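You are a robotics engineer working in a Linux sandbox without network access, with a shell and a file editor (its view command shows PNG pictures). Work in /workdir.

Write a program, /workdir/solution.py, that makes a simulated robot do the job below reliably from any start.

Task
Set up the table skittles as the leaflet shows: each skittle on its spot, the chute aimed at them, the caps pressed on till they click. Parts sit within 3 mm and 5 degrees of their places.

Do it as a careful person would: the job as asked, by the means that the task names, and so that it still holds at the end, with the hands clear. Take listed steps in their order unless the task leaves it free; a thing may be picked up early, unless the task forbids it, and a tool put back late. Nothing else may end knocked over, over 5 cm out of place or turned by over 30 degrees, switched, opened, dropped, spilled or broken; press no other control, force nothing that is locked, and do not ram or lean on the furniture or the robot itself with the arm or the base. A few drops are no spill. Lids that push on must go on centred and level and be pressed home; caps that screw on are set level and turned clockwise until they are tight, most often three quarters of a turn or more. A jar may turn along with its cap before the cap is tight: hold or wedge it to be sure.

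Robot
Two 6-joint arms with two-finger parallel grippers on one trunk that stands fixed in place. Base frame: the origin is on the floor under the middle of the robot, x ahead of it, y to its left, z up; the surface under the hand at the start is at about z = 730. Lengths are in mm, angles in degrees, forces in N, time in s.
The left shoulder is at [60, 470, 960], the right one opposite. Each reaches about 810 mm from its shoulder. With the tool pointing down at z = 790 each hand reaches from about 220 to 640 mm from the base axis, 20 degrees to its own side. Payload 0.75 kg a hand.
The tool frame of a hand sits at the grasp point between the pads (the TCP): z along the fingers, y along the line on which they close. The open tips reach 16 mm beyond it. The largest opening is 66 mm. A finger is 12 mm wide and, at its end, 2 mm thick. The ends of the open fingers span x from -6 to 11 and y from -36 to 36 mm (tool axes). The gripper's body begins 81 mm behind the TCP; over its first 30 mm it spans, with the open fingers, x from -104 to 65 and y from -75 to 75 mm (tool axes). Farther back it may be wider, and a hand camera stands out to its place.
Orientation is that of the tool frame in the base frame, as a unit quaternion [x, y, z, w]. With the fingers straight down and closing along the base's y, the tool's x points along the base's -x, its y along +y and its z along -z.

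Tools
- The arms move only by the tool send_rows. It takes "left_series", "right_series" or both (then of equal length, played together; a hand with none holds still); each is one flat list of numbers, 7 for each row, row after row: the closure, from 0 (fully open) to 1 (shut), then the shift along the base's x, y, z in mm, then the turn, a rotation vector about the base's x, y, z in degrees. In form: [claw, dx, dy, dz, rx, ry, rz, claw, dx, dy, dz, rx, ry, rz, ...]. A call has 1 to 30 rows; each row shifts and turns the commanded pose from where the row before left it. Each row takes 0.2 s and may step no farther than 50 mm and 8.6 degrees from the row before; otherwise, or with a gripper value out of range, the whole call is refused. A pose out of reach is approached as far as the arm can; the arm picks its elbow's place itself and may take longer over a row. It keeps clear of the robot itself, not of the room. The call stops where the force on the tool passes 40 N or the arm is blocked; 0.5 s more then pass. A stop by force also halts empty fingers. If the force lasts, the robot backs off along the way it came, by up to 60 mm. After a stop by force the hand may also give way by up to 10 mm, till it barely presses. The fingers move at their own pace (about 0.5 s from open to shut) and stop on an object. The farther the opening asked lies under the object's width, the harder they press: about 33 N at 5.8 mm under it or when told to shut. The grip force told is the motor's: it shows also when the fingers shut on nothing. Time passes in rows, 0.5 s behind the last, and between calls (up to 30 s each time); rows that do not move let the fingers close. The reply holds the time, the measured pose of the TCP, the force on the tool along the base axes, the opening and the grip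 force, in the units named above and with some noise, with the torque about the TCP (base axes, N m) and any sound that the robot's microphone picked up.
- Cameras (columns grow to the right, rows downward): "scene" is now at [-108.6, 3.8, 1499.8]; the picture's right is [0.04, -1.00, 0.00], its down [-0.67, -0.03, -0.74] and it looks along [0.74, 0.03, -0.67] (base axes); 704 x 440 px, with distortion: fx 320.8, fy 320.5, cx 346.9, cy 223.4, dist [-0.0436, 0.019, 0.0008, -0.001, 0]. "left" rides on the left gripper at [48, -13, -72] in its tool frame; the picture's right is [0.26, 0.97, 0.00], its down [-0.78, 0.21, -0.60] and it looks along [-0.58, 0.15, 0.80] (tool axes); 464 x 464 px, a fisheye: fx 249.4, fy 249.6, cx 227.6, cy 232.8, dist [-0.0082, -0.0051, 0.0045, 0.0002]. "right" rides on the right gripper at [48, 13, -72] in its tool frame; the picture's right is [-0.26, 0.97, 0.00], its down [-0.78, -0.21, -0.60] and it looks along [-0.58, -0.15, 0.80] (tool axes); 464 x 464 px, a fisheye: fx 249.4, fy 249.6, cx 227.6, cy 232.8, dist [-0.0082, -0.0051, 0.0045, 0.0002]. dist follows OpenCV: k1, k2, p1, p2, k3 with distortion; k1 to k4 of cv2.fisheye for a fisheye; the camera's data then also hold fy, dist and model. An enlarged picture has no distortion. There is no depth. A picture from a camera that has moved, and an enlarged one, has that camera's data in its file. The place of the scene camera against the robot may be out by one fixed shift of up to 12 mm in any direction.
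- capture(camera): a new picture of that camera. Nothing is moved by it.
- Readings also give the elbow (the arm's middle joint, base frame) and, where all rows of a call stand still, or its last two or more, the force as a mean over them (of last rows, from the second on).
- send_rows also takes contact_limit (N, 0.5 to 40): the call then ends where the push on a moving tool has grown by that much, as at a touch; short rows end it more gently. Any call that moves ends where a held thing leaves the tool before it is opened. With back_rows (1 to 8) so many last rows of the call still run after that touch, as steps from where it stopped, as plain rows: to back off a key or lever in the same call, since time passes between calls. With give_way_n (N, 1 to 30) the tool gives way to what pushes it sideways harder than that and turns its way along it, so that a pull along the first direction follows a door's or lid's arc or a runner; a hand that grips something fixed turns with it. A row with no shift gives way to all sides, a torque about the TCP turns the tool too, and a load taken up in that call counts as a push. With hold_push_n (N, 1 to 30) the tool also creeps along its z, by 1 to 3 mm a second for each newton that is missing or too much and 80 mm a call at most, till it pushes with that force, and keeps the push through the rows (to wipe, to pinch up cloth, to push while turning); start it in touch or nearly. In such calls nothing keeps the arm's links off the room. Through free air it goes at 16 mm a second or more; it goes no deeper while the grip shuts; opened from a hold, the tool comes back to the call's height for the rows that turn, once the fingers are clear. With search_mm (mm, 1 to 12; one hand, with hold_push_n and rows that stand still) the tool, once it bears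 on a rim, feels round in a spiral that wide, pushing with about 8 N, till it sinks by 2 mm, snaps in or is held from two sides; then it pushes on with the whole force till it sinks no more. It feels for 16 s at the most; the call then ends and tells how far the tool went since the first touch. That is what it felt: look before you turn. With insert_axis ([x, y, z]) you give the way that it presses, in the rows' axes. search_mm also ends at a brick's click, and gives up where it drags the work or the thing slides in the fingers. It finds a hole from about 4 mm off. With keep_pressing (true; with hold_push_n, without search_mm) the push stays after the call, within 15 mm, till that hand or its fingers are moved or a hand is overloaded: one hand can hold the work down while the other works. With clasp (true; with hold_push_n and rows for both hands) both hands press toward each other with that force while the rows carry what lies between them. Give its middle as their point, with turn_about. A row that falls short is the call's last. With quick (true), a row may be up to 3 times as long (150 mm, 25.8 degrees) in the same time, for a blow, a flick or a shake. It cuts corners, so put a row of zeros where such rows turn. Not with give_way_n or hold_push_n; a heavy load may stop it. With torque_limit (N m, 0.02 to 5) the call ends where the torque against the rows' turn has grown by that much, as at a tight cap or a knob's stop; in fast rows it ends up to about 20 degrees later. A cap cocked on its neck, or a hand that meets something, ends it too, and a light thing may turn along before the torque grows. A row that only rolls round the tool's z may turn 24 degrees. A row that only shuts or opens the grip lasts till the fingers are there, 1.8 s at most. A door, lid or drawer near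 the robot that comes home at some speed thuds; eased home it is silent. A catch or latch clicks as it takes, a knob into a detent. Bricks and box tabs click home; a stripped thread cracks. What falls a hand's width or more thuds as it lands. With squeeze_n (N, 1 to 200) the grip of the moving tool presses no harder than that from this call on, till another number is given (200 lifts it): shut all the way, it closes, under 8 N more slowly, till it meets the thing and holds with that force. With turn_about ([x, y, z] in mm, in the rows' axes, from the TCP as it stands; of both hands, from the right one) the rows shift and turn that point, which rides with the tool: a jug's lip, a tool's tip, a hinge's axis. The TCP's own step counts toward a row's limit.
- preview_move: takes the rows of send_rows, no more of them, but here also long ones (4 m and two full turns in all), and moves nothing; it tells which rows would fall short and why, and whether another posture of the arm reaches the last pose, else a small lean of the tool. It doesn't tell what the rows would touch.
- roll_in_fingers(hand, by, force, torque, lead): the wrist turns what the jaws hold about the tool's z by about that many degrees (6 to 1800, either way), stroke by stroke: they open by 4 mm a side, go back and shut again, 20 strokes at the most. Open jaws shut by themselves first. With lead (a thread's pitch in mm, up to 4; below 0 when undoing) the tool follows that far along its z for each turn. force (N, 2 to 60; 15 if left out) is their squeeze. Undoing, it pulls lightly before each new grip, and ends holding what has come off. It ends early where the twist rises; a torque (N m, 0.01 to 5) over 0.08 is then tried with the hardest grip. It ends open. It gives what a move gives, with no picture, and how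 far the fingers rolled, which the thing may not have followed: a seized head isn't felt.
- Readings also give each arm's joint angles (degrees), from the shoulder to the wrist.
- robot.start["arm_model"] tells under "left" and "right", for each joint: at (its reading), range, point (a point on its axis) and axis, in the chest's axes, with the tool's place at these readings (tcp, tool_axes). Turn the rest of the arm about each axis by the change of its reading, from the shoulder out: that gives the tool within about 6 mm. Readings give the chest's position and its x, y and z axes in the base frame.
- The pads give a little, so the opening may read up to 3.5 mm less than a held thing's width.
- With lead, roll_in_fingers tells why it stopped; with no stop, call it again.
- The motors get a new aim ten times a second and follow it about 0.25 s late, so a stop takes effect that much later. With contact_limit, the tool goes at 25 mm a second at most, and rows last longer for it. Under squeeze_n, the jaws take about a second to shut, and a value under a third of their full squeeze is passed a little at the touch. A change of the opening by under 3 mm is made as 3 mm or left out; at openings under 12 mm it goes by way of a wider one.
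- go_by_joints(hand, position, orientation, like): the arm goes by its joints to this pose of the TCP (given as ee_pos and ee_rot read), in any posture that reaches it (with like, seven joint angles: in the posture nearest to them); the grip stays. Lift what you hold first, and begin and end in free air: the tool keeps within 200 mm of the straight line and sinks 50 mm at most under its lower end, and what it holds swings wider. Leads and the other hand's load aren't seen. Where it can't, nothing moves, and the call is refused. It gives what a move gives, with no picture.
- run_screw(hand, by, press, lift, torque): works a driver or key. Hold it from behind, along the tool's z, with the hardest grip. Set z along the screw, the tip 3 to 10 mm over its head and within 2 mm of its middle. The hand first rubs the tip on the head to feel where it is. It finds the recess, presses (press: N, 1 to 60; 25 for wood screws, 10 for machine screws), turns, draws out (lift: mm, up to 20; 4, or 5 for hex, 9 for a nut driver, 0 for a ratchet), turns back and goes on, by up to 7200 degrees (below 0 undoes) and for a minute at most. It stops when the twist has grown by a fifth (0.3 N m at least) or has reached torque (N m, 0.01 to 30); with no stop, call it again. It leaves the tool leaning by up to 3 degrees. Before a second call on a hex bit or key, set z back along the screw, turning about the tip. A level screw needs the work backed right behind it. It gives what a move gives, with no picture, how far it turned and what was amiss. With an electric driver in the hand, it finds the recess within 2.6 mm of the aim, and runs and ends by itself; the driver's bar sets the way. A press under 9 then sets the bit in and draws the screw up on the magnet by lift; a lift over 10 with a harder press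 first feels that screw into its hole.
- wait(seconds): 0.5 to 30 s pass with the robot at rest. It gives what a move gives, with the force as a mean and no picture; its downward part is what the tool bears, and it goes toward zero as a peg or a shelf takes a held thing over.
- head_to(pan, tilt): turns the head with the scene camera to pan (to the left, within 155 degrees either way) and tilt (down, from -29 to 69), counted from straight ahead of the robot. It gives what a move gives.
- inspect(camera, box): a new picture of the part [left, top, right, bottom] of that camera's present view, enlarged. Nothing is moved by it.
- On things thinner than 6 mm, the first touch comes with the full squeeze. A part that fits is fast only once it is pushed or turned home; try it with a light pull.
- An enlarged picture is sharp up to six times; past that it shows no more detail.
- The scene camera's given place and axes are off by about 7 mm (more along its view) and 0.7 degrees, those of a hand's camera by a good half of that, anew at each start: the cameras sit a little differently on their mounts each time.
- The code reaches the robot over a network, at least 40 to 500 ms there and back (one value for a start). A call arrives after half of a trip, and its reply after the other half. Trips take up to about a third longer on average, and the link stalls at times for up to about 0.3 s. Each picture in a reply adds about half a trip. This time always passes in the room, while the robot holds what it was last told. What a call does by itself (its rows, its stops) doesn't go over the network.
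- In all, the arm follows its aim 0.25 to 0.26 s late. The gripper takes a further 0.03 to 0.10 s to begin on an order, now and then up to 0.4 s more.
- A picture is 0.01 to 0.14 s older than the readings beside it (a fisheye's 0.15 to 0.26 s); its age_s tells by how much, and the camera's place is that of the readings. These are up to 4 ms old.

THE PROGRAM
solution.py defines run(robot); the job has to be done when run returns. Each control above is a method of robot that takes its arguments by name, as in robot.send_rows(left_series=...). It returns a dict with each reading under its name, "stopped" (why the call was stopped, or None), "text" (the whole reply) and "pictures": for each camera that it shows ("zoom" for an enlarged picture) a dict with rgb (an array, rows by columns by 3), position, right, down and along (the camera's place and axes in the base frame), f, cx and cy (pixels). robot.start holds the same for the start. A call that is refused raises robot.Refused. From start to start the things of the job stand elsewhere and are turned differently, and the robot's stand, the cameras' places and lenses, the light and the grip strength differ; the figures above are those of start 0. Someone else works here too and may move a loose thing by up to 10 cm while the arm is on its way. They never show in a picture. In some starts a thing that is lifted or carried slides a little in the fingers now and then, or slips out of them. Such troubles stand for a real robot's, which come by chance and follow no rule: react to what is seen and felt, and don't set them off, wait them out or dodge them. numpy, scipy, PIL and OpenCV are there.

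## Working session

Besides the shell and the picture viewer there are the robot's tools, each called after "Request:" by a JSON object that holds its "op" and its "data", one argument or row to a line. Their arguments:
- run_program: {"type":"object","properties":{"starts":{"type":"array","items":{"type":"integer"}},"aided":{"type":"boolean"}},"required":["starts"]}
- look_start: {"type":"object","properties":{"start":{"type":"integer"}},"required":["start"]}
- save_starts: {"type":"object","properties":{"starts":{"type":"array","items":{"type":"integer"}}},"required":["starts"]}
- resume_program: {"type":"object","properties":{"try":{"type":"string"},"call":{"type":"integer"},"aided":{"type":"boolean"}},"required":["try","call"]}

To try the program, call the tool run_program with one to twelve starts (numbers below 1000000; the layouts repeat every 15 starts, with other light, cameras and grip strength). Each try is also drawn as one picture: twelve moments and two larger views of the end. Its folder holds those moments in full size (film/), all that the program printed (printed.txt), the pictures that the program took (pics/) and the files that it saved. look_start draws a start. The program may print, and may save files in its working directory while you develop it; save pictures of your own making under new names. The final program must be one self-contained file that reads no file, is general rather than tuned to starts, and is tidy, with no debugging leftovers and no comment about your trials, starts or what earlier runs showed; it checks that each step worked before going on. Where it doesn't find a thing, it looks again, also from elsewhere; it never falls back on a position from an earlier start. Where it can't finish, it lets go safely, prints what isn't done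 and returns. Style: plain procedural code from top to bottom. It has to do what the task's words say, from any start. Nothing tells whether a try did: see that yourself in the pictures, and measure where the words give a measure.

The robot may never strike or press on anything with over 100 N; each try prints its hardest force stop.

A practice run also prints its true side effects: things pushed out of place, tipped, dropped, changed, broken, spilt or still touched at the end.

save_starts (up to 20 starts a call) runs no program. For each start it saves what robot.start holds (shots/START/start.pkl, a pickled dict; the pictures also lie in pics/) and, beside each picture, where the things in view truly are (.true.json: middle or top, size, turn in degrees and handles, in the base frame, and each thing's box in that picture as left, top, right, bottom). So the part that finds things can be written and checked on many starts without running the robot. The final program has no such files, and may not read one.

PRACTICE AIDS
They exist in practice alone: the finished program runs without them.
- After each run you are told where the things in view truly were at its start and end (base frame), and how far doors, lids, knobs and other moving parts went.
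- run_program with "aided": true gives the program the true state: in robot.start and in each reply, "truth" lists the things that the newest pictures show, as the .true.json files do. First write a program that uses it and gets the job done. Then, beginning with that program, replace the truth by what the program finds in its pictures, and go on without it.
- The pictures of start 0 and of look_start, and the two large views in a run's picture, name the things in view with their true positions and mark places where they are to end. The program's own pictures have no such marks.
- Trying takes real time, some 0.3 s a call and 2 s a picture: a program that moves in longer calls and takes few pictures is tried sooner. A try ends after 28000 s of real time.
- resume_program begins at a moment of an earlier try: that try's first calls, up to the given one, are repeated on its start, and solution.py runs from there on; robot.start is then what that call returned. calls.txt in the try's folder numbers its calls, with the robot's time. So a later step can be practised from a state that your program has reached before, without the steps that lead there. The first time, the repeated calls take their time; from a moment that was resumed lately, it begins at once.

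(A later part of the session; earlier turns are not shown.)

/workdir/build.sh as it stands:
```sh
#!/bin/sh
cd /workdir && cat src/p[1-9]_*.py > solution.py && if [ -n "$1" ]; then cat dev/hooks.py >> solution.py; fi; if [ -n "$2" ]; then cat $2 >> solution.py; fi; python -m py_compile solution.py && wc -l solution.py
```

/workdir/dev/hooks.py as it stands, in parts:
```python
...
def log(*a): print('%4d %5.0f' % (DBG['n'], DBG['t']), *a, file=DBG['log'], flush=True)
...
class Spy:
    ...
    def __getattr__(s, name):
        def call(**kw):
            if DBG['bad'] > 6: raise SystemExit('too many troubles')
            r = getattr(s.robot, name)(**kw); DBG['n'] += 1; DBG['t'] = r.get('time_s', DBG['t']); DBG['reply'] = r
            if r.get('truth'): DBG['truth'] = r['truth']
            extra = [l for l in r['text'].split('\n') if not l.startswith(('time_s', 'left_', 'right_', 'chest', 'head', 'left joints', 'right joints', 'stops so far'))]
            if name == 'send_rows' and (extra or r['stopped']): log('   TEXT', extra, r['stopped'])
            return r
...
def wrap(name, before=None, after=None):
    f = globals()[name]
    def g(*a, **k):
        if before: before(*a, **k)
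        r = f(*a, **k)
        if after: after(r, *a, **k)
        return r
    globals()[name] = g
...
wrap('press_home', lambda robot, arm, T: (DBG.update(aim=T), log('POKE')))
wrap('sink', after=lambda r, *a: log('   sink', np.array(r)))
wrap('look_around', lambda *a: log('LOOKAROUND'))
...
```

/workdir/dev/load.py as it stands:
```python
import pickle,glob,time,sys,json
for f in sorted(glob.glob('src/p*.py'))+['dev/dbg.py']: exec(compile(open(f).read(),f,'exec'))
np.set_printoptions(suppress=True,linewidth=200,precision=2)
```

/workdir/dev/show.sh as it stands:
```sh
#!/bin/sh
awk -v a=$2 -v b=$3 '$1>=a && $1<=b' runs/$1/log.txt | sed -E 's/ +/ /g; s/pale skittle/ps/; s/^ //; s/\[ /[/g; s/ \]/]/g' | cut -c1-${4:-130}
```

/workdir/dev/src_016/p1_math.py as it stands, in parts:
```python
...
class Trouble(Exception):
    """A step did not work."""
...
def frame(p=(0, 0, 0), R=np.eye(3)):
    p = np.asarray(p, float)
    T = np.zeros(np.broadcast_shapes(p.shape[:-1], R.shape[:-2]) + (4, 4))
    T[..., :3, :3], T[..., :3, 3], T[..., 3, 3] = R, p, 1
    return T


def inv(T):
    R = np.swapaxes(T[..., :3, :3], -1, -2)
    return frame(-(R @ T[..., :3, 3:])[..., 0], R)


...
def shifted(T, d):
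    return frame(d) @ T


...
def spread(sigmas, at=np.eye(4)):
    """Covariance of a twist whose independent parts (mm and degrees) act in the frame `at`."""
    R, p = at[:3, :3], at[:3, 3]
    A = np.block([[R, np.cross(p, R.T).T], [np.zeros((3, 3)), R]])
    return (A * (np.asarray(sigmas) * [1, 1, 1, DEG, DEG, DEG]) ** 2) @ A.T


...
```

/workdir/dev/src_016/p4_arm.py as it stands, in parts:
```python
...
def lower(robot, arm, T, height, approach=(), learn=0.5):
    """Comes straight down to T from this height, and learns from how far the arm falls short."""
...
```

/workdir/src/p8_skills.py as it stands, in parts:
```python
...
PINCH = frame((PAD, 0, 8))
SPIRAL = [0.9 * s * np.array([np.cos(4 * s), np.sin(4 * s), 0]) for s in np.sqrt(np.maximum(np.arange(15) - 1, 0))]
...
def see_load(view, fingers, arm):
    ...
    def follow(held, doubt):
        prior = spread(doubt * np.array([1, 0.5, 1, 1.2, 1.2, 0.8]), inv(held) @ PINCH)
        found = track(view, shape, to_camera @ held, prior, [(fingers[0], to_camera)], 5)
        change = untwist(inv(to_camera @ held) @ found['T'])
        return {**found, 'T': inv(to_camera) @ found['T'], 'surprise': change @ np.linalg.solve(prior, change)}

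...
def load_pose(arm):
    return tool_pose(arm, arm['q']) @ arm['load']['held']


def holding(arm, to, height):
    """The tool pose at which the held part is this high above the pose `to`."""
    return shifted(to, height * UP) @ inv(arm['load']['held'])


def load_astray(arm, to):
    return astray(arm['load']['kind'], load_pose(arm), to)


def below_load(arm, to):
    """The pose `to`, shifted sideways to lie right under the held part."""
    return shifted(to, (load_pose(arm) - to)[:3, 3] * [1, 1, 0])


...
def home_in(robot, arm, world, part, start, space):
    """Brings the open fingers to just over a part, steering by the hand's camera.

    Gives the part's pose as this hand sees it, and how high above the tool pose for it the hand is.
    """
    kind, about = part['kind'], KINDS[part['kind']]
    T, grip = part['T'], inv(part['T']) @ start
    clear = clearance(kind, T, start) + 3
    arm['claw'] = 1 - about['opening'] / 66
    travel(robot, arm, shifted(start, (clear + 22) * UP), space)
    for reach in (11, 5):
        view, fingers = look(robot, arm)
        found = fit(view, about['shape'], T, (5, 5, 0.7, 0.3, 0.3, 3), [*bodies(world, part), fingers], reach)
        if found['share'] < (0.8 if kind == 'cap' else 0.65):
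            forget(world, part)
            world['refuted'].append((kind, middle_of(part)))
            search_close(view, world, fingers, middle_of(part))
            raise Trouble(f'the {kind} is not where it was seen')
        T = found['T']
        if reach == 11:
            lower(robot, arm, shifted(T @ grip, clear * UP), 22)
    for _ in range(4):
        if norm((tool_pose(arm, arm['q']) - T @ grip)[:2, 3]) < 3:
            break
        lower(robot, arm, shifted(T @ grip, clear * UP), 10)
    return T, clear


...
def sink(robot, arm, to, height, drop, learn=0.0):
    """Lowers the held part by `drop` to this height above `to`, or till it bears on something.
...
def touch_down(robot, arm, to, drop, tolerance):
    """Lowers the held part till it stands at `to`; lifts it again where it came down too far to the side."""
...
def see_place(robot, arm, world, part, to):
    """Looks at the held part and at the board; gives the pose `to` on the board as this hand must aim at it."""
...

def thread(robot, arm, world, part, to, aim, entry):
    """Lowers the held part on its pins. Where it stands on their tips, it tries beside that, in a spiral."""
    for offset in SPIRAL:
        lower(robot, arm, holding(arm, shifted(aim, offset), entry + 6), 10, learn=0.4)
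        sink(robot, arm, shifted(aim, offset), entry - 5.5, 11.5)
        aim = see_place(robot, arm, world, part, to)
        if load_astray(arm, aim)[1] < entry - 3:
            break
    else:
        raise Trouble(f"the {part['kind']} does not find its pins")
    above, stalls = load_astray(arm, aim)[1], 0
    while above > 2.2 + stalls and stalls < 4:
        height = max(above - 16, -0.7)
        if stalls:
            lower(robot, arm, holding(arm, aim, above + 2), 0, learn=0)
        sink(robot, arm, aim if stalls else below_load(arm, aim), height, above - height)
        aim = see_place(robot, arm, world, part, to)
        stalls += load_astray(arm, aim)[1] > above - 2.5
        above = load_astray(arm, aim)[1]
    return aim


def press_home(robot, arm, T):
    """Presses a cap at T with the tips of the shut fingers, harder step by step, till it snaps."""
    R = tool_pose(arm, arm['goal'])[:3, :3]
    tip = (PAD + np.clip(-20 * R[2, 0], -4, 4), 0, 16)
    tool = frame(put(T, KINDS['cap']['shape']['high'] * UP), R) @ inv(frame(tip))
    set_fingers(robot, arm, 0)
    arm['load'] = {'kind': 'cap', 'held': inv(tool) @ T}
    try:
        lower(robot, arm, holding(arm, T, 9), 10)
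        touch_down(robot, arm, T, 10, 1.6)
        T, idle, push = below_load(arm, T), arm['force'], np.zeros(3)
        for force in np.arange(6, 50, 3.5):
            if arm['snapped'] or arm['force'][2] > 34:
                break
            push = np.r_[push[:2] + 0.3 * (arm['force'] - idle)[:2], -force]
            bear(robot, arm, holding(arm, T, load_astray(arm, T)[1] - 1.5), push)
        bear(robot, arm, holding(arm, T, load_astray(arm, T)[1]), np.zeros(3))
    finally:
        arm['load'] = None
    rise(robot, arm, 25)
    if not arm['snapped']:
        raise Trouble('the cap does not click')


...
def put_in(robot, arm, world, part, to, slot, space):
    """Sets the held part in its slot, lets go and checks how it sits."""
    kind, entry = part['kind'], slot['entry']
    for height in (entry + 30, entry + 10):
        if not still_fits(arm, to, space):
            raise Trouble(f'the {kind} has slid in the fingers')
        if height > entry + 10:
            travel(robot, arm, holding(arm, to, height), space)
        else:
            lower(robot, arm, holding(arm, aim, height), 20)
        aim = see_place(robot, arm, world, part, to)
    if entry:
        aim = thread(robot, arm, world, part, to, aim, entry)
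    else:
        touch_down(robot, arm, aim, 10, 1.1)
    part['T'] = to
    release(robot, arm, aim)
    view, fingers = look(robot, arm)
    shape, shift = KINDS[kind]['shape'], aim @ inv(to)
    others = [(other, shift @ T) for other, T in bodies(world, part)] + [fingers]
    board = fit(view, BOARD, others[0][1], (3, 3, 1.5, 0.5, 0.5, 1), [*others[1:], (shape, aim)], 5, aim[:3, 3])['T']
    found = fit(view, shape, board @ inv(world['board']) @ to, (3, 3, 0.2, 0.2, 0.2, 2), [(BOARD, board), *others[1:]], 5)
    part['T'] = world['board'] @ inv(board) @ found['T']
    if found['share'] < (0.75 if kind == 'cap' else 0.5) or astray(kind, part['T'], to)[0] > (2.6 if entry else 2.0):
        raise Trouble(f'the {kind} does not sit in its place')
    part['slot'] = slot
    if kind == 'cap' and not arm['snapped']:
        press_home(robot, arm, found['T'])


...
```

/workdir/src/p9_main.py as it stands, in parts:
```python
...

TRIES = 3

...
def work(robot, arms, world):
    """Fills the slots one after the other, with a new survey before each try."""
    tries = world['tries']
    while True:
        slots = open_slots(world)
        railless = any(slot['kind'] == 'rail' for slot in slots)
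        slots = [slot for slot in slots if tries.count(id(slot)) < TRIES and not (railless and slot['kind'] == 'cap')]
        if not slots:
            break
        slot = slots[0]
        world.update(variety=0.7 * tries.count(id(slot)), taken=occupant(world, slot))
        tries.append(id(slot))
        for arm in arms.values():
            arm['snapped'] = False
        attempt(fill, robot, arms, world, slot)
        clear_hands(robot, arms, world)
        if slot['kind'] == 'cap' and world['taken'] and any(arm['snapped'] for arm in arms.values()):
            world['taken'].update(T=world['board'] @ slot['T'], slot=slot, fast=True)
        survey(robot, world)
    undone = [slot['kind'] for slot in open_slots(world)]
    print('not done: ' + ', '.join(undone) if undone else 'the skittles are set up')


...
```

```bash
cd /workdir && export OMP_NUM_THREADS=1 OPENBLAS_NUM_THREADS=1 && dev/show.sh 019_start0 617 633 | grep -v board; python dev/see.py 019_start0 4 160,120,310,270 619 623 628 633 && cp v/see.jpg v/a.jpg
```

```text
617 1293 fit ps share 0.95 sight 1.00 n 69 [-0.2 -0.6 0.4] [0. 0.1 0.]
618 1295 lower 22 miss [-1.2 -0. -0.6] rot 0.1 F [0.9 0.5 2.5]
619 1295 fit ps share 0.95 sight 1.00 n 71 [-0.2 -0.1 0.6] [0. 0. 0.]
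620 1297 lower 24 miss [-0.4 -0.3 0.5] rot 0.3 F [0. 2.1 1.2]
621 1298 fingers 0 13.2 F [0.8 -1. 5.8]
623 1300 fit ps share 0.95 sight 0.80 n 61 [-0.4 0.2 0.8] [0.6 0.2 -0.1]
623 1300 in hand [-0.1 -0.1 -0.5] [-0.6 0.3 -0.] open 13.2
623 1300 PUT q [37. 35. 86. -6. 54. -143.]
625 1312 lower 72 miss [0.3 -0. -0.2] rot 0.4 F [0. -0.2 1.9]
626 1312 fit ps share 0.93 sight 0.81 n 61 [0.6 -0.2 0.9] [-0.6 -0.2 -0.]
626 1312 in hand [0. -0.1 -0.6] [-0.6 0.4 -0.] open 13.2
627 1314 lower 20 miss [-0.1 -1. -0.8] rot 0.6 F [-0.8 0.3 1.6]
628 1314 fit ps share 0.88 sight 0.81 n 57 [0.6 -0.2 0.8] [-0.7 0. -0.]
628 1314 in hand [0.1 -0.1 -0.6] [-0.7 0.1 -0.] open 13.2
629 1316 lower 10 miss [1.1 0.3 0.8] rot 0.2 F [0.2 0.2 7.3]
629 1316 sink [1.2 0.1]
630 1317 lower 13 miss [0.4 -0.8 0.8] rot 0.1 F [0. -0.6 4.8]
630 1317 sink [0.8 0.1]
630 1317 release [0.8 0.1] F [0. -0.6 4.8]
631 1318 fingers 34 34.2 F [0.8 0.7 1.3]
633 1320 fit ps share 0.91 sight 1.00 n 61 [1.2 2.4 0.] [0. -0.1 0.]
633 1320 PRINT the ps does not sit in its place
```

View /workdir/v/a.jpg

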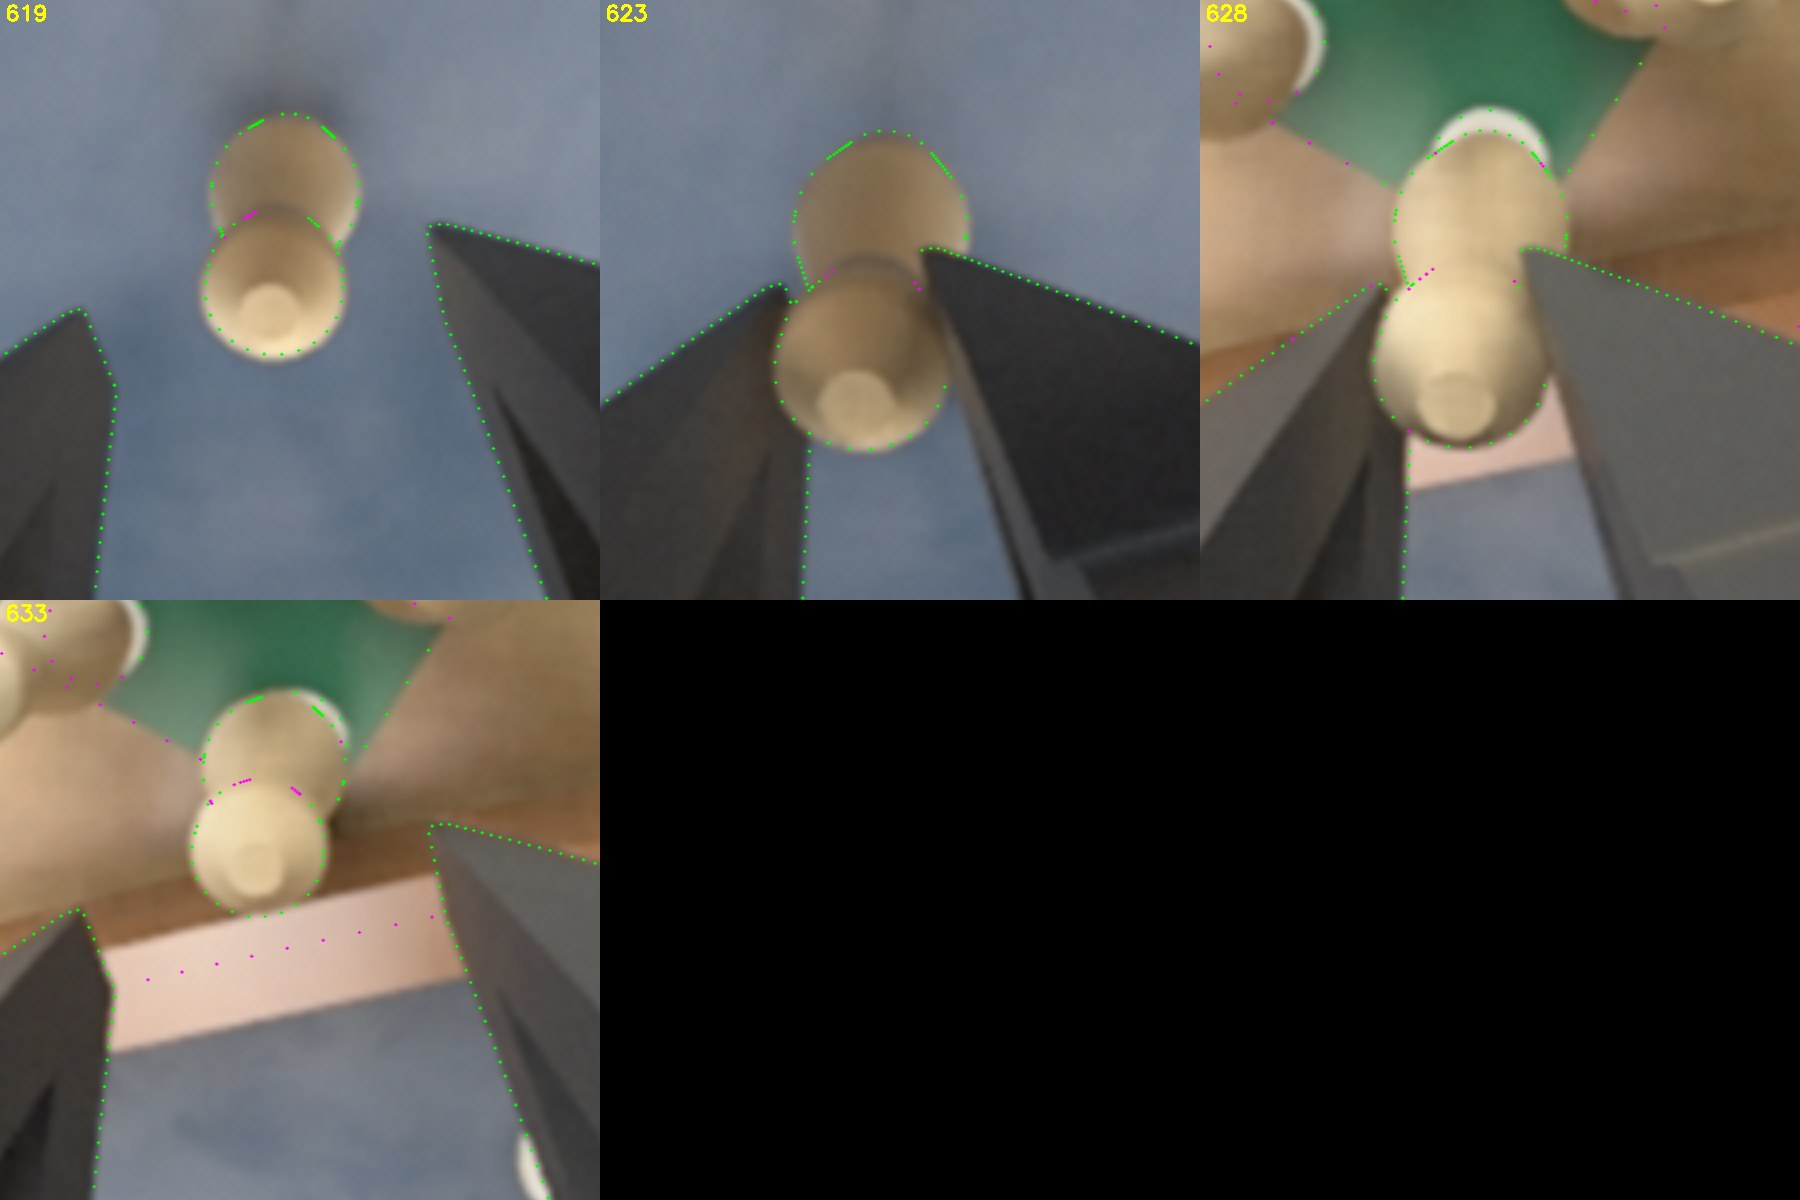

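```bash
cd /workdir && python - <<'E'
p='src/p8_skills.py'; s=open(p).read()
s=s.replace("""        prior = spread(doubt * np.array([1, 0.5, 1, 1.2, 1.2, 0.8]), inv(held) @ PINCH)
""","""        pinch = inv(held) @ PINCH
        prior = spread(doubt * np.array([1, 0.5, 1, 1.2, 1.2, 0.8]), pinch)
        if 'skittle' in load['kind']:  # its head follows the closing fingers while its foot stays
            prior = prior / 4 + spread((0.3, 0.3, 0.3, 2, 2, 2), frame(R=pinch[:3, :3]))
""")
a=s.index("def thread("); b=s.index("def press_home(")
s=s[:a]+'''def stand(robot, arm, world, part, to, aim):
    """Sets the held part on its spot, and again if the camera shows it beside that."""
    for attempt in range(4):
        touch_down(robot, arm, aim, 13 if attempt else 10, 1.1)
        aim = see_place(robot, arm, world, part, to)
        if load_astray(arm, aim)[0] < 1.3 + 0.15 * attempt:
            break
    return aim


def thread(robot, arm, world, part, to, aim, entry):
    """Lowers the held part on its pins. Where it stands on their tips, it tries beside that, in a spiral."""
    for offset in SPIRAL:
        lower(robot, arm, holding(arm, shifted(aim, offset), entry + 6), 10, learn=0.4)
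        sink(robot, arm, shifted(aim, offset), entry - 7, 13)
        aim = see_place(robot, arm, world, part, to)
        above, stalls = load_astray(arm, aim)[1], 0
        while above < entry - 4.5:
            if above < 2.2 + stalls or stalls > 2 or part['kind'] == 'cap':
                return aim
            height = max(above - 16, -0.7)
            sink(robot, arm, aim if stalls % 2 else below_load(arm, aim), height, above - height)
            aim = see_place(robot, arm, world, part, to)
            stalls += load_astray(arm, aim)[1] > above - 2.5
            above = load_astray(arm, aim)[1]
    raise Trouble(f"the {part['kind']} does not find its pins")


'''+s[b:]
s=s.replace("""    if entry:
        aim = thread(robot, arm, world, part, to, aim, entry)
    else:
        touch_down(robot, arm, aim, 10, 1.1)
""","""    aim = thread(robot, arm, world, part, to, aim, entry) if entry else stand(robot, arm, world, part, to, aim)
""")
s=s.replace("(0.8 if kind == 'cap' else 0.65)","(0.78 if kind == 'cap' else 0.65)")
open(p,'w').write(s)
p='src/p9_main.py'; s=open(p).read()
s=s.replace("TRIES = 3","TRIES = 7").replace("variety=0.7 * tries.count(id(slot))","variety=min(0.5 * tries.count(id(slot)), 1.5)")
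open(p,'w').write(s)
p='dev/hooks.py'; s=open(p).read()
s=s.replace("DBG['bad'] > 6","DBG['bad'] > 14")
s=s.replace("wrap('sink',","wrap('see_place', after=lambda r, robot, arm, *a: log('   seen', (load_pose(arm) - r)[:3, 3]))\nwrap('sink',")
open(p,'w').write(s)
E
for r in 1 2; do awk '/PICK/{k=$4} k=="cap" && /sink|release|bear/' runs/019_start$r/log.txt | sed -E 's/ +/ /g; s/miss \[[^]]*\]//' | cut -c1-90 | head -34; done
```

```text
 223 529 sink [1.1 4.6]
 225 531 sink [1.2 1.7]
 226 531 release [0.6 1.8] F [1.4 1.2 6.7]
 234 542 sink [2.3 3.2]
 235 543 sink [1.9 2.8]
 236 545 sink [0.9 3.2]
 237 546 bear [ 0. 0. -6.]  at [0.2 0.3 2.9] F [-5.3 -5.3 9.9]
 238 547 bear [ 0.6 -0.1 -9.5]  at [0.6 0.2 1.7] F [-7. -4.6 13. ]
 239 548 bear [0. 0. 0.]  at [0.4 0.1 2.2] F [-6.2 -4.6 4.1]
 261 596 sink [1.7 5.8]
 265 600 sink [1. 1.1]
 266 600 release [1.6 0.9] F [-1.2 -0.5 6. ]
 273 609 sink [0.9 1.2]
 274 610 bear [ 0. 0. -6.]  at [1. 0.3 1.1] F [-5.7 -1.4 9.8]
 275 611 bear [ 0.3 0.3 -9.5]  at [0.9 0.7 0.9] F [-4.4 -1.6 13. ]
 276 612 bear [ 1. 0.5 -13. ]  at [ 0.3 0.1 -0. ] F [-2.1 -1.2 13.7]
 277 613 bear [0. 0. 0.]  at [0.4 0.1 0.2] F [-5.5 -1.6 6.2]
 298 657 sink [0.3 5.2]
 300 659 sink [1.2 2. ]
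 303 662 sink [0.8 2. ]
 304 662 release [0.4 2.3] F [-3.2 -2.9 5.7]
 310 670 sink [0.8 2.3]
 311 671 bear [ 0. 0. -6.]  at [ 0.8 -0.4 2.1] F [-0.3 -3.1 14.4]
 312 672 bear [ 0.8 0.1 -9.5]  at [ 1.8 -0.9 1.7] F [-2.4 -4.2 13.9]
 313 673 bear [ 0.9 -0.2 -13. ]  at [ 1.9 -1.1 1.5] F [-1.5 -3.9 17.5]
 314 674 bear [ 1.4 -0.4 -16.5]  at [ 2.2 -1.4 1.3] F [-3.9 -4.3 19.6]
 315 675 bear [ 1.1 -0.7 -20. ]  at [ 1.9 -1.5 1.3] F [-1.6 -3.9 23.1]
 316 676 bear [ 1.4 -0.9 -23.5]  at [ 0.8 -1.2 1. ] F [-0.4 -1.5 31. ]
 317 677 bear [0. 0. 0.]  at [-0.2 -1.3 1.3] F [-2.3 -3.6 12.6]
 338 720 sink [0.7 4.8]
 340 722 sink [0.4 1.2]
 341 722 release [0.6 1.3] F [ 0.4 -0.5 6.2]
 347 730 sink [1.1 2. ]
 348 731 bear [ 0. 0. -6.]  at [0.9 0.5 1.6] F [-2.4 -2.2 11.7]
 162 417 sink [1.3 0.6]
 162 417 release [1.3 0.6] F [-0.3 -1.4 5.5]
 189 481 sink [0.9 4.6]
 191 482 sink [ 3.1 -0.8]
 192 482 release [ 1.2 -1.3] F [ 1.2 -0.7 1.8]
 198 491 sink [1.1 0.6]
 199 492 bear [ 0. 0. -6.]  at [ 0.3 -1.3 -0. ] F [-4. 3. 9.8]
 200 493 bear [-0.9 0.7 -9.5]  at [ 0.1 -1.4 -0.3] F [-5. 5.5 14.5]
 201 494 bear [ -2.1 2.1 -13. ]  at [ 0. -1.7 -0.6] F [-1.6 0.8 21.1]
 202 495 bear [ -2.3 2.1 -16.5]  at [ 0.3 -1.3 -1.5] F [ 1.9 -0.8 23.1]
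 203 496 bear [0. 0. 0.]  at [-0.2 -1.1 -0.7] F [-5.9 4.7 3.8]
 225 544 sink [1.3 3.7]
 227 545 sink [0.7 0.4]
 228 545 release [0.6 0.3] F [ 4.3 3.6 10.5]
 234 554 sink [0.5 1.6]
 235 555 bear [ 0. 0. -6.]  at [-0.2 -0.1 1.5] F [-2.8 -3. 9. ]
 236 556 bear [-1.8 -1.5 -9.5]  at [-0. -0.2 0.3] F [ 4.7 2.9 16.2]
 237 557 bear [0. 0. 0.]  at [0.2 0.1 0.5] F [ 2.4 2. 11.2]
 270 634 sink [1.4 9. ]
 275 640 sink [0.9 5.2]
 278 642 sink [0.9 0.7]
 279 642 release [0.7 0.1] F [ 0.6 -0.6 4. ]
 286 652 sink [2.5 2.4]
 287 653 sink [1.4 2.5]
 288 654 bear [ 0. 0. -6.]  at [-0.2 1.3 2.5] F [-2.3 -2.9 8.5]
 289 655 bear [-1.3 -1.5 -9.5]  at [-0.2 1.1 2.4] F [-1.3 -0.6 12.8]
 290 656 bear [ -2.3 -2.4 -13. ]  at [-0.2 0.8 1.2] F [ 1.5 3. 13.9]
 291 658 bear [0. 0. 0.]  at [-0.3 0.8 1.4] F [1.8 1.8 6.2]
 313 703 sink [1.2 7.1]
 317 708 sink [1.5 8.2]
 320 711 sink [0.4 4.5]
 322 713 sink [1. 4.3]
 326 716 sink [4.5 8.6]
 329 720 sink [3.2 8. ]
```

```bash
cd /workdir && sed -i "s/ or stalls > 2 or part\['kind'\] == 'cap':/ or stalls > 2:/" src/p8_skills.py && ./build.sh dev
```

```text
1743 solution.py
```

Request:
{"op": "run_program", "data": {
  "starts": [3,4,5,6,7,8]
}}

```text
start 3: the program crashed; ended at 1980 s after 892 calls; force stops 1, the hardest at 47 N; side effects: none; picture: runs/020_start3/film.png
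truly, at the start (base frame, mm): skittle board middle [531.0, -76.0, 759.0], turned -90.0 degrees; side rail middle [739.0, 317.0, 745.0], turned -67.0 degrees; side rail middle [677.0, -202.0, 745.0], turned -91.0 degrees; green back board middle [713.0, -519.0, 755.0], turned -34.0 degrees; red chute middle [621.0, 342.0, 762.0], turned -96.0 degrees; pale skittle middle [622.0, 214.0, 766.0], turned -59.0 degrees; pale skittle middle [463.0, 182.0, 766.0], turned -97.0 degrees; pale skittle middle [507.0, 345.0, 766.0], turned -66.0 degrees; pale skittle middle [508.0, 244.0, 766.0], turned -116.0 degrees; red skittle middle [515.0, 291.0, 766.0], turned -102.0 degrees; pale skittle middle [537.0, 191.0, 766.0], turned -83.0 degrees; pale skittle middle [300.0, 19.0, 766.0], turned 89.0 degrees; pale skittle middle [323.0, 168.0, 766.0], turned 72.0 degrees; pale skittle middle [387.0, 192.0, 766.0], turned -62.0 degrees; cream ball middle [393.0, -215.0, 744.0], turned 101.0 degrees; cream ball middle [771.0, -396.0, 744.0], turned 130.0 degrees
truly, at the end (base frame, mm): skittle board middle [531.0, -76.0, 759.0], turned -90.0 degrees; side rail middle [615.0, -186.0, 763.0], turned -90.0 degrees; side rail middle [448.0, -185.0, 763.0], turned -90.0 degrees; green back board middle [532.0, -281.0, 773.0], turned 0.0 degrees; red chute middle [531.0, 35.0, 780.0], turned -90.0 degrees; pale skittle middle [561.0, -219.0, 784.0], turned 64.0 degrees; pale skittle middle [559.0, -163.0, 784.0], turned 53.0 degrees; pale skittle middle [503.0, -220.0, 784.0], turned 114.0 degrees; pale skittle middle [532.0, -247.0, 784.0], turned -72.0 degrees; red skittle middle [532.0, -192.0, 784.0], turned 14.0 degrees; pale skittle middle [588.0, -191.0, 784.0], turned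 156.0 degrees; pale skittle middle [381.0, 15.0, 740.0], turned 86.0 degrees; pale skittle middle [505.0, -163.0, 784.0], turned -17.0 degrees; pale skittle middle [532.0, -136.0, 784.0], turned 172.0 degrees; cream ball middle [393.0, -215.0, 744.0], turned 101.0 degrees; cream ball middle [771.0, -396.0, 744.0], turned 130.0 degrees
the cap is not where it was seen
the cap is not where it was seen
the right arm was stopped: stopped in row 11 (right hand): the held thing left the tool; the commanded pose is now the measured one
the cap is not in the fingers as it should be
the right arm was stopped: stopped in row 11 (right hand): the force on the tool passed its limit at 47 N (the readings are from after the stop); the commanded pose is now the measured one
the cap is not where it was seen
the cap is not where it was seen
no cap is within reach
no cap is within reach
no cap is within reach
the chute does not find its pins
the right arm was stopped: stopped in row 11 (right hand): the held thing left the tool; the commanded pose is now the measured one
the pale skittle is not in the fingers as it should be
no pale skittle is within reach
no pale skittle is within reach
too many troubles

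start 4: the program crashed; ended at 1447 s after 675 calls; force stops 0; side effects: none; picture: runs/020_start4/film.png
truly, at the start (base frame, mm): skittle board middle [518.0, -70.0, 759.0], turned -90.0 degrees; side rail middle [648.0, 66.0, 745.0], turned -93.0 degrees; side rail middle [650.0, -231.0, 745.0], turned -95.0 degrees; green back board middle [485.0, -526.0, 755.0], turned -30.0 degrees; red chute middle [732.0, 378.0, 762.0], turned -132.0 degrees; pale skittle middle [501.0, 195.0, 766.0], turned -82.0 degrees; pale skittle middle [578.0, 284.0, 766.0], turned -88.0 degrees; pale skittle middle [390.0, 302.0, 766.0], turned 163.0 degrees; pale skittle middle [594.0, 201.0, 766.0], turned -85.0 degrees; red skittle middle [676.0, 256.0, 766.0], turned 44.0 degrees; pale skittle middle [591.0, 397.0, 766.0], turned 177.0 degrees; pale skittle middle [372.0, 136.0, 766.0], turned 178.0 degrees; pale skittle middle [378.0, 193.0, 766.0], turned 160.0 degrees; pale skittle middle [330.0, 261.0, 766.0], turned 126.0 degrees; cream ball middle [294.0, -181.0, 744.0], turned 113.0 degrees; cream ball middle [663.0, -438.0, 744.0], turned -84.0 degrees
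truly, at the end (base frame, mm): skittle board middle [517.0, -71.0, 759.0], turned -90.0 degrees; side rail middle [601.0, -181.0, 763.0], turned -90.0 degrees; side rail middle [434.0, -181.0, 763.0], turned -90.0 degrees; green back board middle [517.0, -275.0, 773.0], turned 180.0 degrees; red chute middle [517.0, 39.0, 780.0], turned -90.0 degrees; pale skittle middle [572.0, -186.0, 784.0], turned 47.0 degrees; pale skittle middle [578.0, 284.0, 766.0], turned -88.0 degrees; pale skittle middle [390.0, 302.0, 766.0], turned 163.0 degrees; pale skittle middle [317.0, -19.0, 740.0], turned 71.0 degrees; red skittle middle [676.0, 256.0, 766.0], turned 44.0 degrees; pale skittle middle [591.0, 397.0, 766.0], turned 177.0 degrees; pale skittle middle [372.0, 136.0, 766.0], turned 178.0 degrees; pale skittle middle [543.0, -157.0, 784.0], turned 40.0 degrees; pale skittle middle [330.0, 261.0, 766.0], turned 126.0 degrees; cream ball middle [294.0, -181.0, 744.0], turned 113.0 degrees; cream ball middle [663.0, -438.0, 744.0], turned -84.0 degrees
the rail does not find its pins
the cap is not where it was seen
the cap is not where it was seen
the cap is not where it was seen
no cap is within reach
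no cap is within reach
no cap is within reach
no cap is within reach
no cap is within reach
the pale skittle is not where it was seen
the pale skittle does not sit in its place
the left arm was stopped: stopped in row 11 (left hand): the held thing left the tool; the commanded pose is now the measured one
the pale skittle is not in the fingers as it should be
the pale skittle does not sit in its place
the pale skittle does not sit in its place
too many troubles

start 5: the program ran to its end; ended at 1778 s after 965 calls; force stops 0; side effects: none; picture: runs/020_start5/film.png
truly, at the start (base frame, mm): skittle board middle [393.0, -99.0, 759.0], turned 90.0 degrees; side rail middle [542.0, 37.0, 745.0], turned -100.0 degrees; side rail middle [640.0, -76.0, 745.0], turned 88.0 degrees; green back board middle [702.0, -473.0, 755.0], turned -49.0 degrees; red chute middle [634.0, 299.0, 762.0], turned -86.0 degrees; pale skittle middle [638.0, 169.0, 766.0], turned -95.0 degrees; pale skittle middle [428.0, 245.0, 766.0], turned -114.0 degrees; pale skittle middle [480.0, 419.0, 766.0], turned -115.0 degrees; pale skittle middle [625.0, 98.0, 766.0], turned -123.0 degrees; red skittle middle [527.0, 259.0, 766.0], turned 17.0 degrees; pale skittle middle [495.0, 352.0, 766.0], turned 179.0 degrees; pale skittle middle [368.0, 163.0, 766.0], turned -2.0 degrees; pale skittle middle [298.0, 272.0, 766.0], turned 22.0 degrees; pale skittle middle [493.0, 212.0, 766.0], turned 89.0 degrees; cream ball middle [483.0, -401.0, 744.0], turned 163.0 degrees; cream ball middle [691.0, -340.0, 744.0], turned -4.0 degrees
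truly, at the end (base frame, mm): skittle board middle [392.0, -101.0, 759.0], turned 91.0 degrees; side rail middle [307.0, 8.0, 763.0], turned -89.0 degrees; side rail middle [474.0, 10.0, 763.0], turned 91.0 degrees; green back board middle [389.0, 104.0, 773.0], turned 1.0 degrees; red chute middle [394.0, -211.0, 780.0], turned 90.0 degrees; pale skittle middle [392.0, -42.0, 784.0], turned -78.0 degrees; pale skittle middle [362.0, -14.0, 784.0], turned -69.0 degrees; pale skittle middle [388.0, 70.0, 784.0], turned -26.0 degrees; pale skittle middle [418.0, -14.0, 784.0], turned -108.0 degrees; red skittle middle [388.0, 14.0, 784.0], turned 166.0 degrees; pale skittle middle [360.0, 42.0, 784.0], turned -96.0 degrees; pale skittle middle [446.0, 15.0, 784.0], turned 98.0 degrees; pale skittle middle [333.0, 13.0, 784.0], turned 161.0 degrees; pale skittle middle [417.0, 42.0, 784.0], turned 176.0 degrees; cream ball middle [455.0, -170.0, 764.0], turned 14.0 degrees; cream ball middle [331.0, -172.0, 764.0], turned 73.0 degrees
the cap does not find its pins
the pale skittle does not sit in its place
the pale skittle does not sit in its place
the pale skittle does not sit in its place
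the pale skittle does not sit in its place
the skittles are set up

start 6: the program crashed; ended at 813 s after 331 calls; force stops 0; side effects: none; picture: runs/020_start6/film.png
truly, at the start (base frame, mm): skittle board middle [419.0, -85.0, 759.0], turned -71.0 degrees; side rail middle [649.0, 60.0, 745.0], turned -94.0 degrees; side rail middle [650.0, -192.0, 745.0], turned -80.0 degrees; green back board middle [386.0, -461.0, 755.0], turned -122.0 degrees; red chute middle [720.0, 282.0, 762.0], turned -17.0 degrees; pale skittle middle [400.0, 189.0, 766.0], turned -118.0 degrees; pale skittle middle [508.0, 215.0, 766.0], turned -72.0 degrees; pale skittle middle [550.0, 342.0, 766.0], turned -63.0 degrees; pale skittle middle [500.0, 261.0, 766.0], turned 91.0 degrees; red skittle middle [593.0, 213.0, 766.0], turned -75.0 degrees; pale skittle middle [590.0, 288.0, 766.0], turned 179.0 degrees; pale skittle middle [442.0, 252.0, 766.0], turned -86.0 degrees; pale skittle middle [380.0, 262.0, 766.0], turned -21.0 degrees; pale skittle middle [306.0, 394.0, 766.0], turned -156.0 degrees; cream ball middle [467.0, -526.0, 744.0], turned 152.0 degrees; cream ball middle [746.0, -407.0, 744.0], turned -167.0 degrees
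truly, at the end (base frame, mm): skittle board middle [419.0, -84.0, 759.0], turned -71.0 degrees; side rail middle [534.0, -161.0, 763.0], turned -71.0 degrees; side rail middle [373.0, -216.0, 763.0], turned -71.0 degrees; green back board middle [386.0, -461.0, 755.0], turned -122.0 degrees; red chute middle [720.0, 282.0, 762.0], turned -17.0 degrees; pale skittle middle [400.0, 189.0, 766.0], turned -118.0 degrees; pale skittle middle [508.0, 215.0, 766.0], turned -72.0 degrees; pale skittle middle [550.0, 342.0, 766.0], turned -63.0 degrees; pale skittle middle [500.0, 261.0, 766.0], turned 91.0 degrees; red skittle middle [593.0, 213.0, 766.0], turned -75.0 degrees; pale skittle middle [590.0, 288.0, 766.0], turned 179.0 degrees; pale skittle middle [442.0, 252.0, 766.0], turned -86.0 degrees; pale skittle middle [380.0, 262.0, 766.0], turned -21.0 degrees; pale skittle middle [306.0, 394.0, 766.0], turned -156.0 degrees; cream ball middle [467.0, -526.0, 744.0], turned 152.0 degrees; cream ball middle [746.0, -407.0, 744.0], turned -167.0 degrees
the rail is not where it was seen
the cap is not where it was seen
the cap is not where it was seen
the cap is not where it was seen
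the cap is not where it was seen
the cap is not where it was seen
the cap is not where it was seen
the cap is not where it was seen
the cap is not where it was seen
no cap is within reach
no cap is within reach
no cap is within reach
no cap is within reach
no cap is within reach
no cap is within reach
too many troubles

start 7: the program crashed; ended at 819 s after 415 calls; force stops 0; side effects: none; picture: runs/020_start7/film.png
truly, at the start (base frame, mm): skittle board middle [489.0, -78.0, 759.0], turned -87.0 degrees; side rail middle [631.0, 38.0, 745.0], turned -88.0 degrees; side rail middle [663.0, -206.0, 745.0], turned -93.0 degrees; green back board middle [687.0, -423.0, 755.0], turned 89.0 degrees; red chute middle [680.0, 277.0, 762.0], turned -145.0 degrees; pale skittle middle [503.0, 242.0, 766.0], turned 88.0 degrees; pale skittle middle [502.0, 312.0, 766.0], turned 158.0 degrees; pale skittle middle [440.0, 387.0, 766.0], turned 63.0 degrees; pale skittle middle [572.0, 197.0, 766.0], turned 166.0 degrees; red skittle middle [647.0, 185.0, 766.0], turned -98.0 degrees; pale skittle middle [566.0, 349.0, 766.0], turned -147.0 degrees; pale skittle middle [322.0, 89.0, 766.0], turned -119.0 degrees; pale skittle middle [298.0, 204.0, 766.0], turned -152.0 degrees; pale skittle middle [447.0, 204.0, 766.0], turned -3.0 degrees; cream ball middle [625.0, -365.0, 744.0], turned -81.0 degrees; cream ball middle [383.0, -392.0, 744.0], turned 3.0 degrees
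truly, at the end (base frame, mm): skittle board middle [489.0, -78.0, 759.0], turned -87.0 degrees; side rail middle [579.0, -184.0, 763.0], turned 93.0 degrees; side rail middle [411.0, -193.0, 763.0], turned -87.0 degrees; green back board middle [687.0, -423.0, 755.0], turned 89.0 degrees; red chute middle [483.0, 31.0, 780.0], turned -86.0 degrees; pale skittle middle [503.0, 242.0, 766.0], turned 88.0 degrees; pale skittle middle [502.0, 312.0, 766.0], turned 158.0 degrees; pale skittle middle [440.0, 387.0, 766.0], turned 63.0 degrees; pale skittle middle [572.0, 197.0, 766.0], turned 166.0 degrees; red skittle middle [647.0, 185.0, 766.0], turned -98.0 degrees; pale skittle middle [566.0, 349.0, 766.0], turned -147.0 degrees; pale skittle middle [322.0, 89.0, 766.0], turned -119.0 degrees; pale skittle middle [298.0, 204.0, 766.0], turned -152.0 degrees; pale skittle middle [447.0, 204.0, 766.0], turned -3.0 degrees; cream ball middle [625.0, -365.0, 744.0], turned -81.0 degrees; cream ball middle [383.0, -392.0, 744.0], turned 3.0 degrees
the cap is not where it was seen
the cap is not where it was seen
no cap is within reach
no cap is within reach
no cap is within reach
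no cap is within reach
no cap is within reach
no cap is within reach
no cap is within reach
no back board is within reach
no back board is within reach
no back board is within reach
no back board is within reach
no back board is within reach
no back board is within reach
too many troubles

start 8: the program ran to its end; ended at 1672 s after 808 calls; force stops 0; side effects: none; picture: runs/020_start8/film.png
truly, at the start (base frame, mm): skittle board middle [472.0, -100.0, 759.0], turned -89.0 degrees; side rail middle [654.0, 80.0, 745.0], turned -79.0 degrees; side rail middle [652.0, -147.0, 745.0], turned -90.0 degrees; green back board middle [715.0, -359.0, 755.0], turned -151.0 degrees; red chute middle [658.0, 365.0, 762.0], turned -140.0 degrees; pale skittle middle [393.0, 170.0, 766.0], turned -119.0 degrees; pale skittle middle [453.0, 269.0, 766.0], turned -32.0 degrees; pale skittle middle [357.0, 342.0, 766.0], turned -98.0 degrees; pale skittle middle [596.0, 234.0, 766.0], turned -88.0 degrees; red skittle middle [507.0, 247.0, 766.0], turned 146.0 degrees; pale skittle middle [477.0, 345.0, 766.0], turned 90.0 degrees; pale skittle middle [435.0, 177.0, 766.0], turned -178.0 degrees; pale skittle middle [380.0, 226.0, 766.0], turned 36.0 degrees; pale skittle middle [370.0, 390.0, 766.0], turned -50.0 degrees; cream ball middle [659.0, -484.0, 744.0], turned 136.0 degrees; cream ball middle [438.0, -433.0, 744.0], turned 171.0 degrees
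truly, at the end (base frame, mm): skittle board middle [472.0, -100.0, 759.0], turned -89.0 degrees; side rail middle [557.0, -210.0, 763.0], turned 91.0 degrees; side rail middle [389.0, -211.0, 763.0], turned -89.0 degrees; green back board middle [715.0, -359.0, 755.0], turned -151.0 degrees; red chute middle [470.0, 10.0, 780.0], turned -89.0 degrees; pale skittle middle [499.0, -185.0, 784.0], turned 121.0 degrees; pale skittle middle [445.0, -187.0, 784.0], turned 149.0 degrees; pale skittle middle [445.0, -244.0, 784.0], turned 40.0 degrees; pale skittle middle [502.0, -243.0, 784.0], turned -147.0 degrees; red skittle middle [474.0, -216.0, 784.0], turned -32.0 degrees; pale skittle middle [474.0, -273.0, 784.0], turned 132.0 degrees; pale skittle middle [530.0, -213.0, 784.0], turned 97.0 degrees; pale skittle middle [473.0, -159.0, 784.0], turned -8.0 degrees; pale skittle middle [417.0, -217.0, 784.0], turned 132.0 degrees; cream ball middle [409.0, -31.0, 764.0], turned 107.0 degrees; cream ball middle [533.0, -29.0, 764.0], turned -29.0 degrees
the cap is not where it was seen
the cap is not where it was seen
the cap is not where it was seen
no cap is within reach
no cap is within reach
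no cap is within reach
no cap is within reach
no back board is within reach
no back board is within reach
no back board is within reach
no back board is within reach
no back board is within reach
no back board is within reach
no back board is within reach
not done: cap, back board
```

```bash
cd /workdir
for s in 3 4 6 7 8; do echo == $s; grep -B1 "cap is not where" runs/020_start$s/log.txt | grep fit | sed -E 's/ +/ /g' | cut -c1-70; done
```

```text
== 3
 134 370 fit cap share 0.53 sight 1.00 n 23 [ 5.8 -5.1 -0.1] [ 0. -0. 
 191 509 fit cap share 0.30 sight 0.93 n 12 [1.6 7.5 0.1] [ 0. -0. 0.]
 342 802 fit cap share 0.78 sight 1.00 n 34 [ 0.4 -1.6 0.1] [-0. 0. 0.
 350 828 fit cap share 0.73 sight 0.59 n 19 [ 0.8 -1.8 0. ] [ 0. 0. -0
== 4
 290 655 fit cap share 0.00 sight 1.00 n 0 [0. 0. 0.] [-0. -0. -0.]
 406 857 fit cap share 0.63 sight 1.00 n 28 [-0.1 -0.9 -0. ] [-0. -0. 
 413 879 fit cap share 0.29 sight 0.72 n 9 [ 6.3 2. -0. ] [-0. -0. 0.]
== 6
 172 451 fit cap share 0.75 sight 1.00 n 32 [-0.1 -0.3 -0. ] [-0. 0. 0
 180 480 fit cap share 0.37 sight 1.00 n 16 [ 2.7 4.2 -0. ] [-0. -0. 0
 188 508 fit cap share 0.38 sight 0.65 n 11 [11. 0.4 0. ] [-0. -0. 0.]
 196 538 fit cap share 0.59 sight 1.00 n 26 [0.4 1.5 0. ] [-0. -0. -0.
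 204 568 fit cap share 0.59 sight 1.00 n 26 [ 5.4 0.2 -0.1] [ 0. -0. 0
 257 673 fit cap share 0.75 sight 1.00 n 33 [ 0.1 -0. -0.3] [ 0. 0. -0
 306 768 fit cap share 0.71 sight 1.00 n 31 [-0.1 0.1 -0.2] [-0. 0. 0.
 316 792 fit cap share 0.78 sight 1.00 n 33 [-0.1 0.1 -0.2] [ 0. 0. -0
== 7
 77 250 fit cap share 0.71 sight 1.00 n 31 [ 5.1 -4.7 0. ] [-0. -0. 0.
 127 343 fit cap share 0.39 sight 1.00 n 17 [ 8.6 -5.1 -0. ] [ 0. -0. 
== 8
 297 637 fit cap share 0.77 sight 1.00 n 34 [ 0.5 0.5 -0.2] [-0. -0. -
 304 658 fit cap share 0.56 sight 1.00 n 23 [ 3.1 1.8 -0.1] [-0. -0. -
 312 687 fit cap share 0.39 sight 0.70 n 12 [ 5.1 1.8 -0. ] [-0. 0. 0.
```

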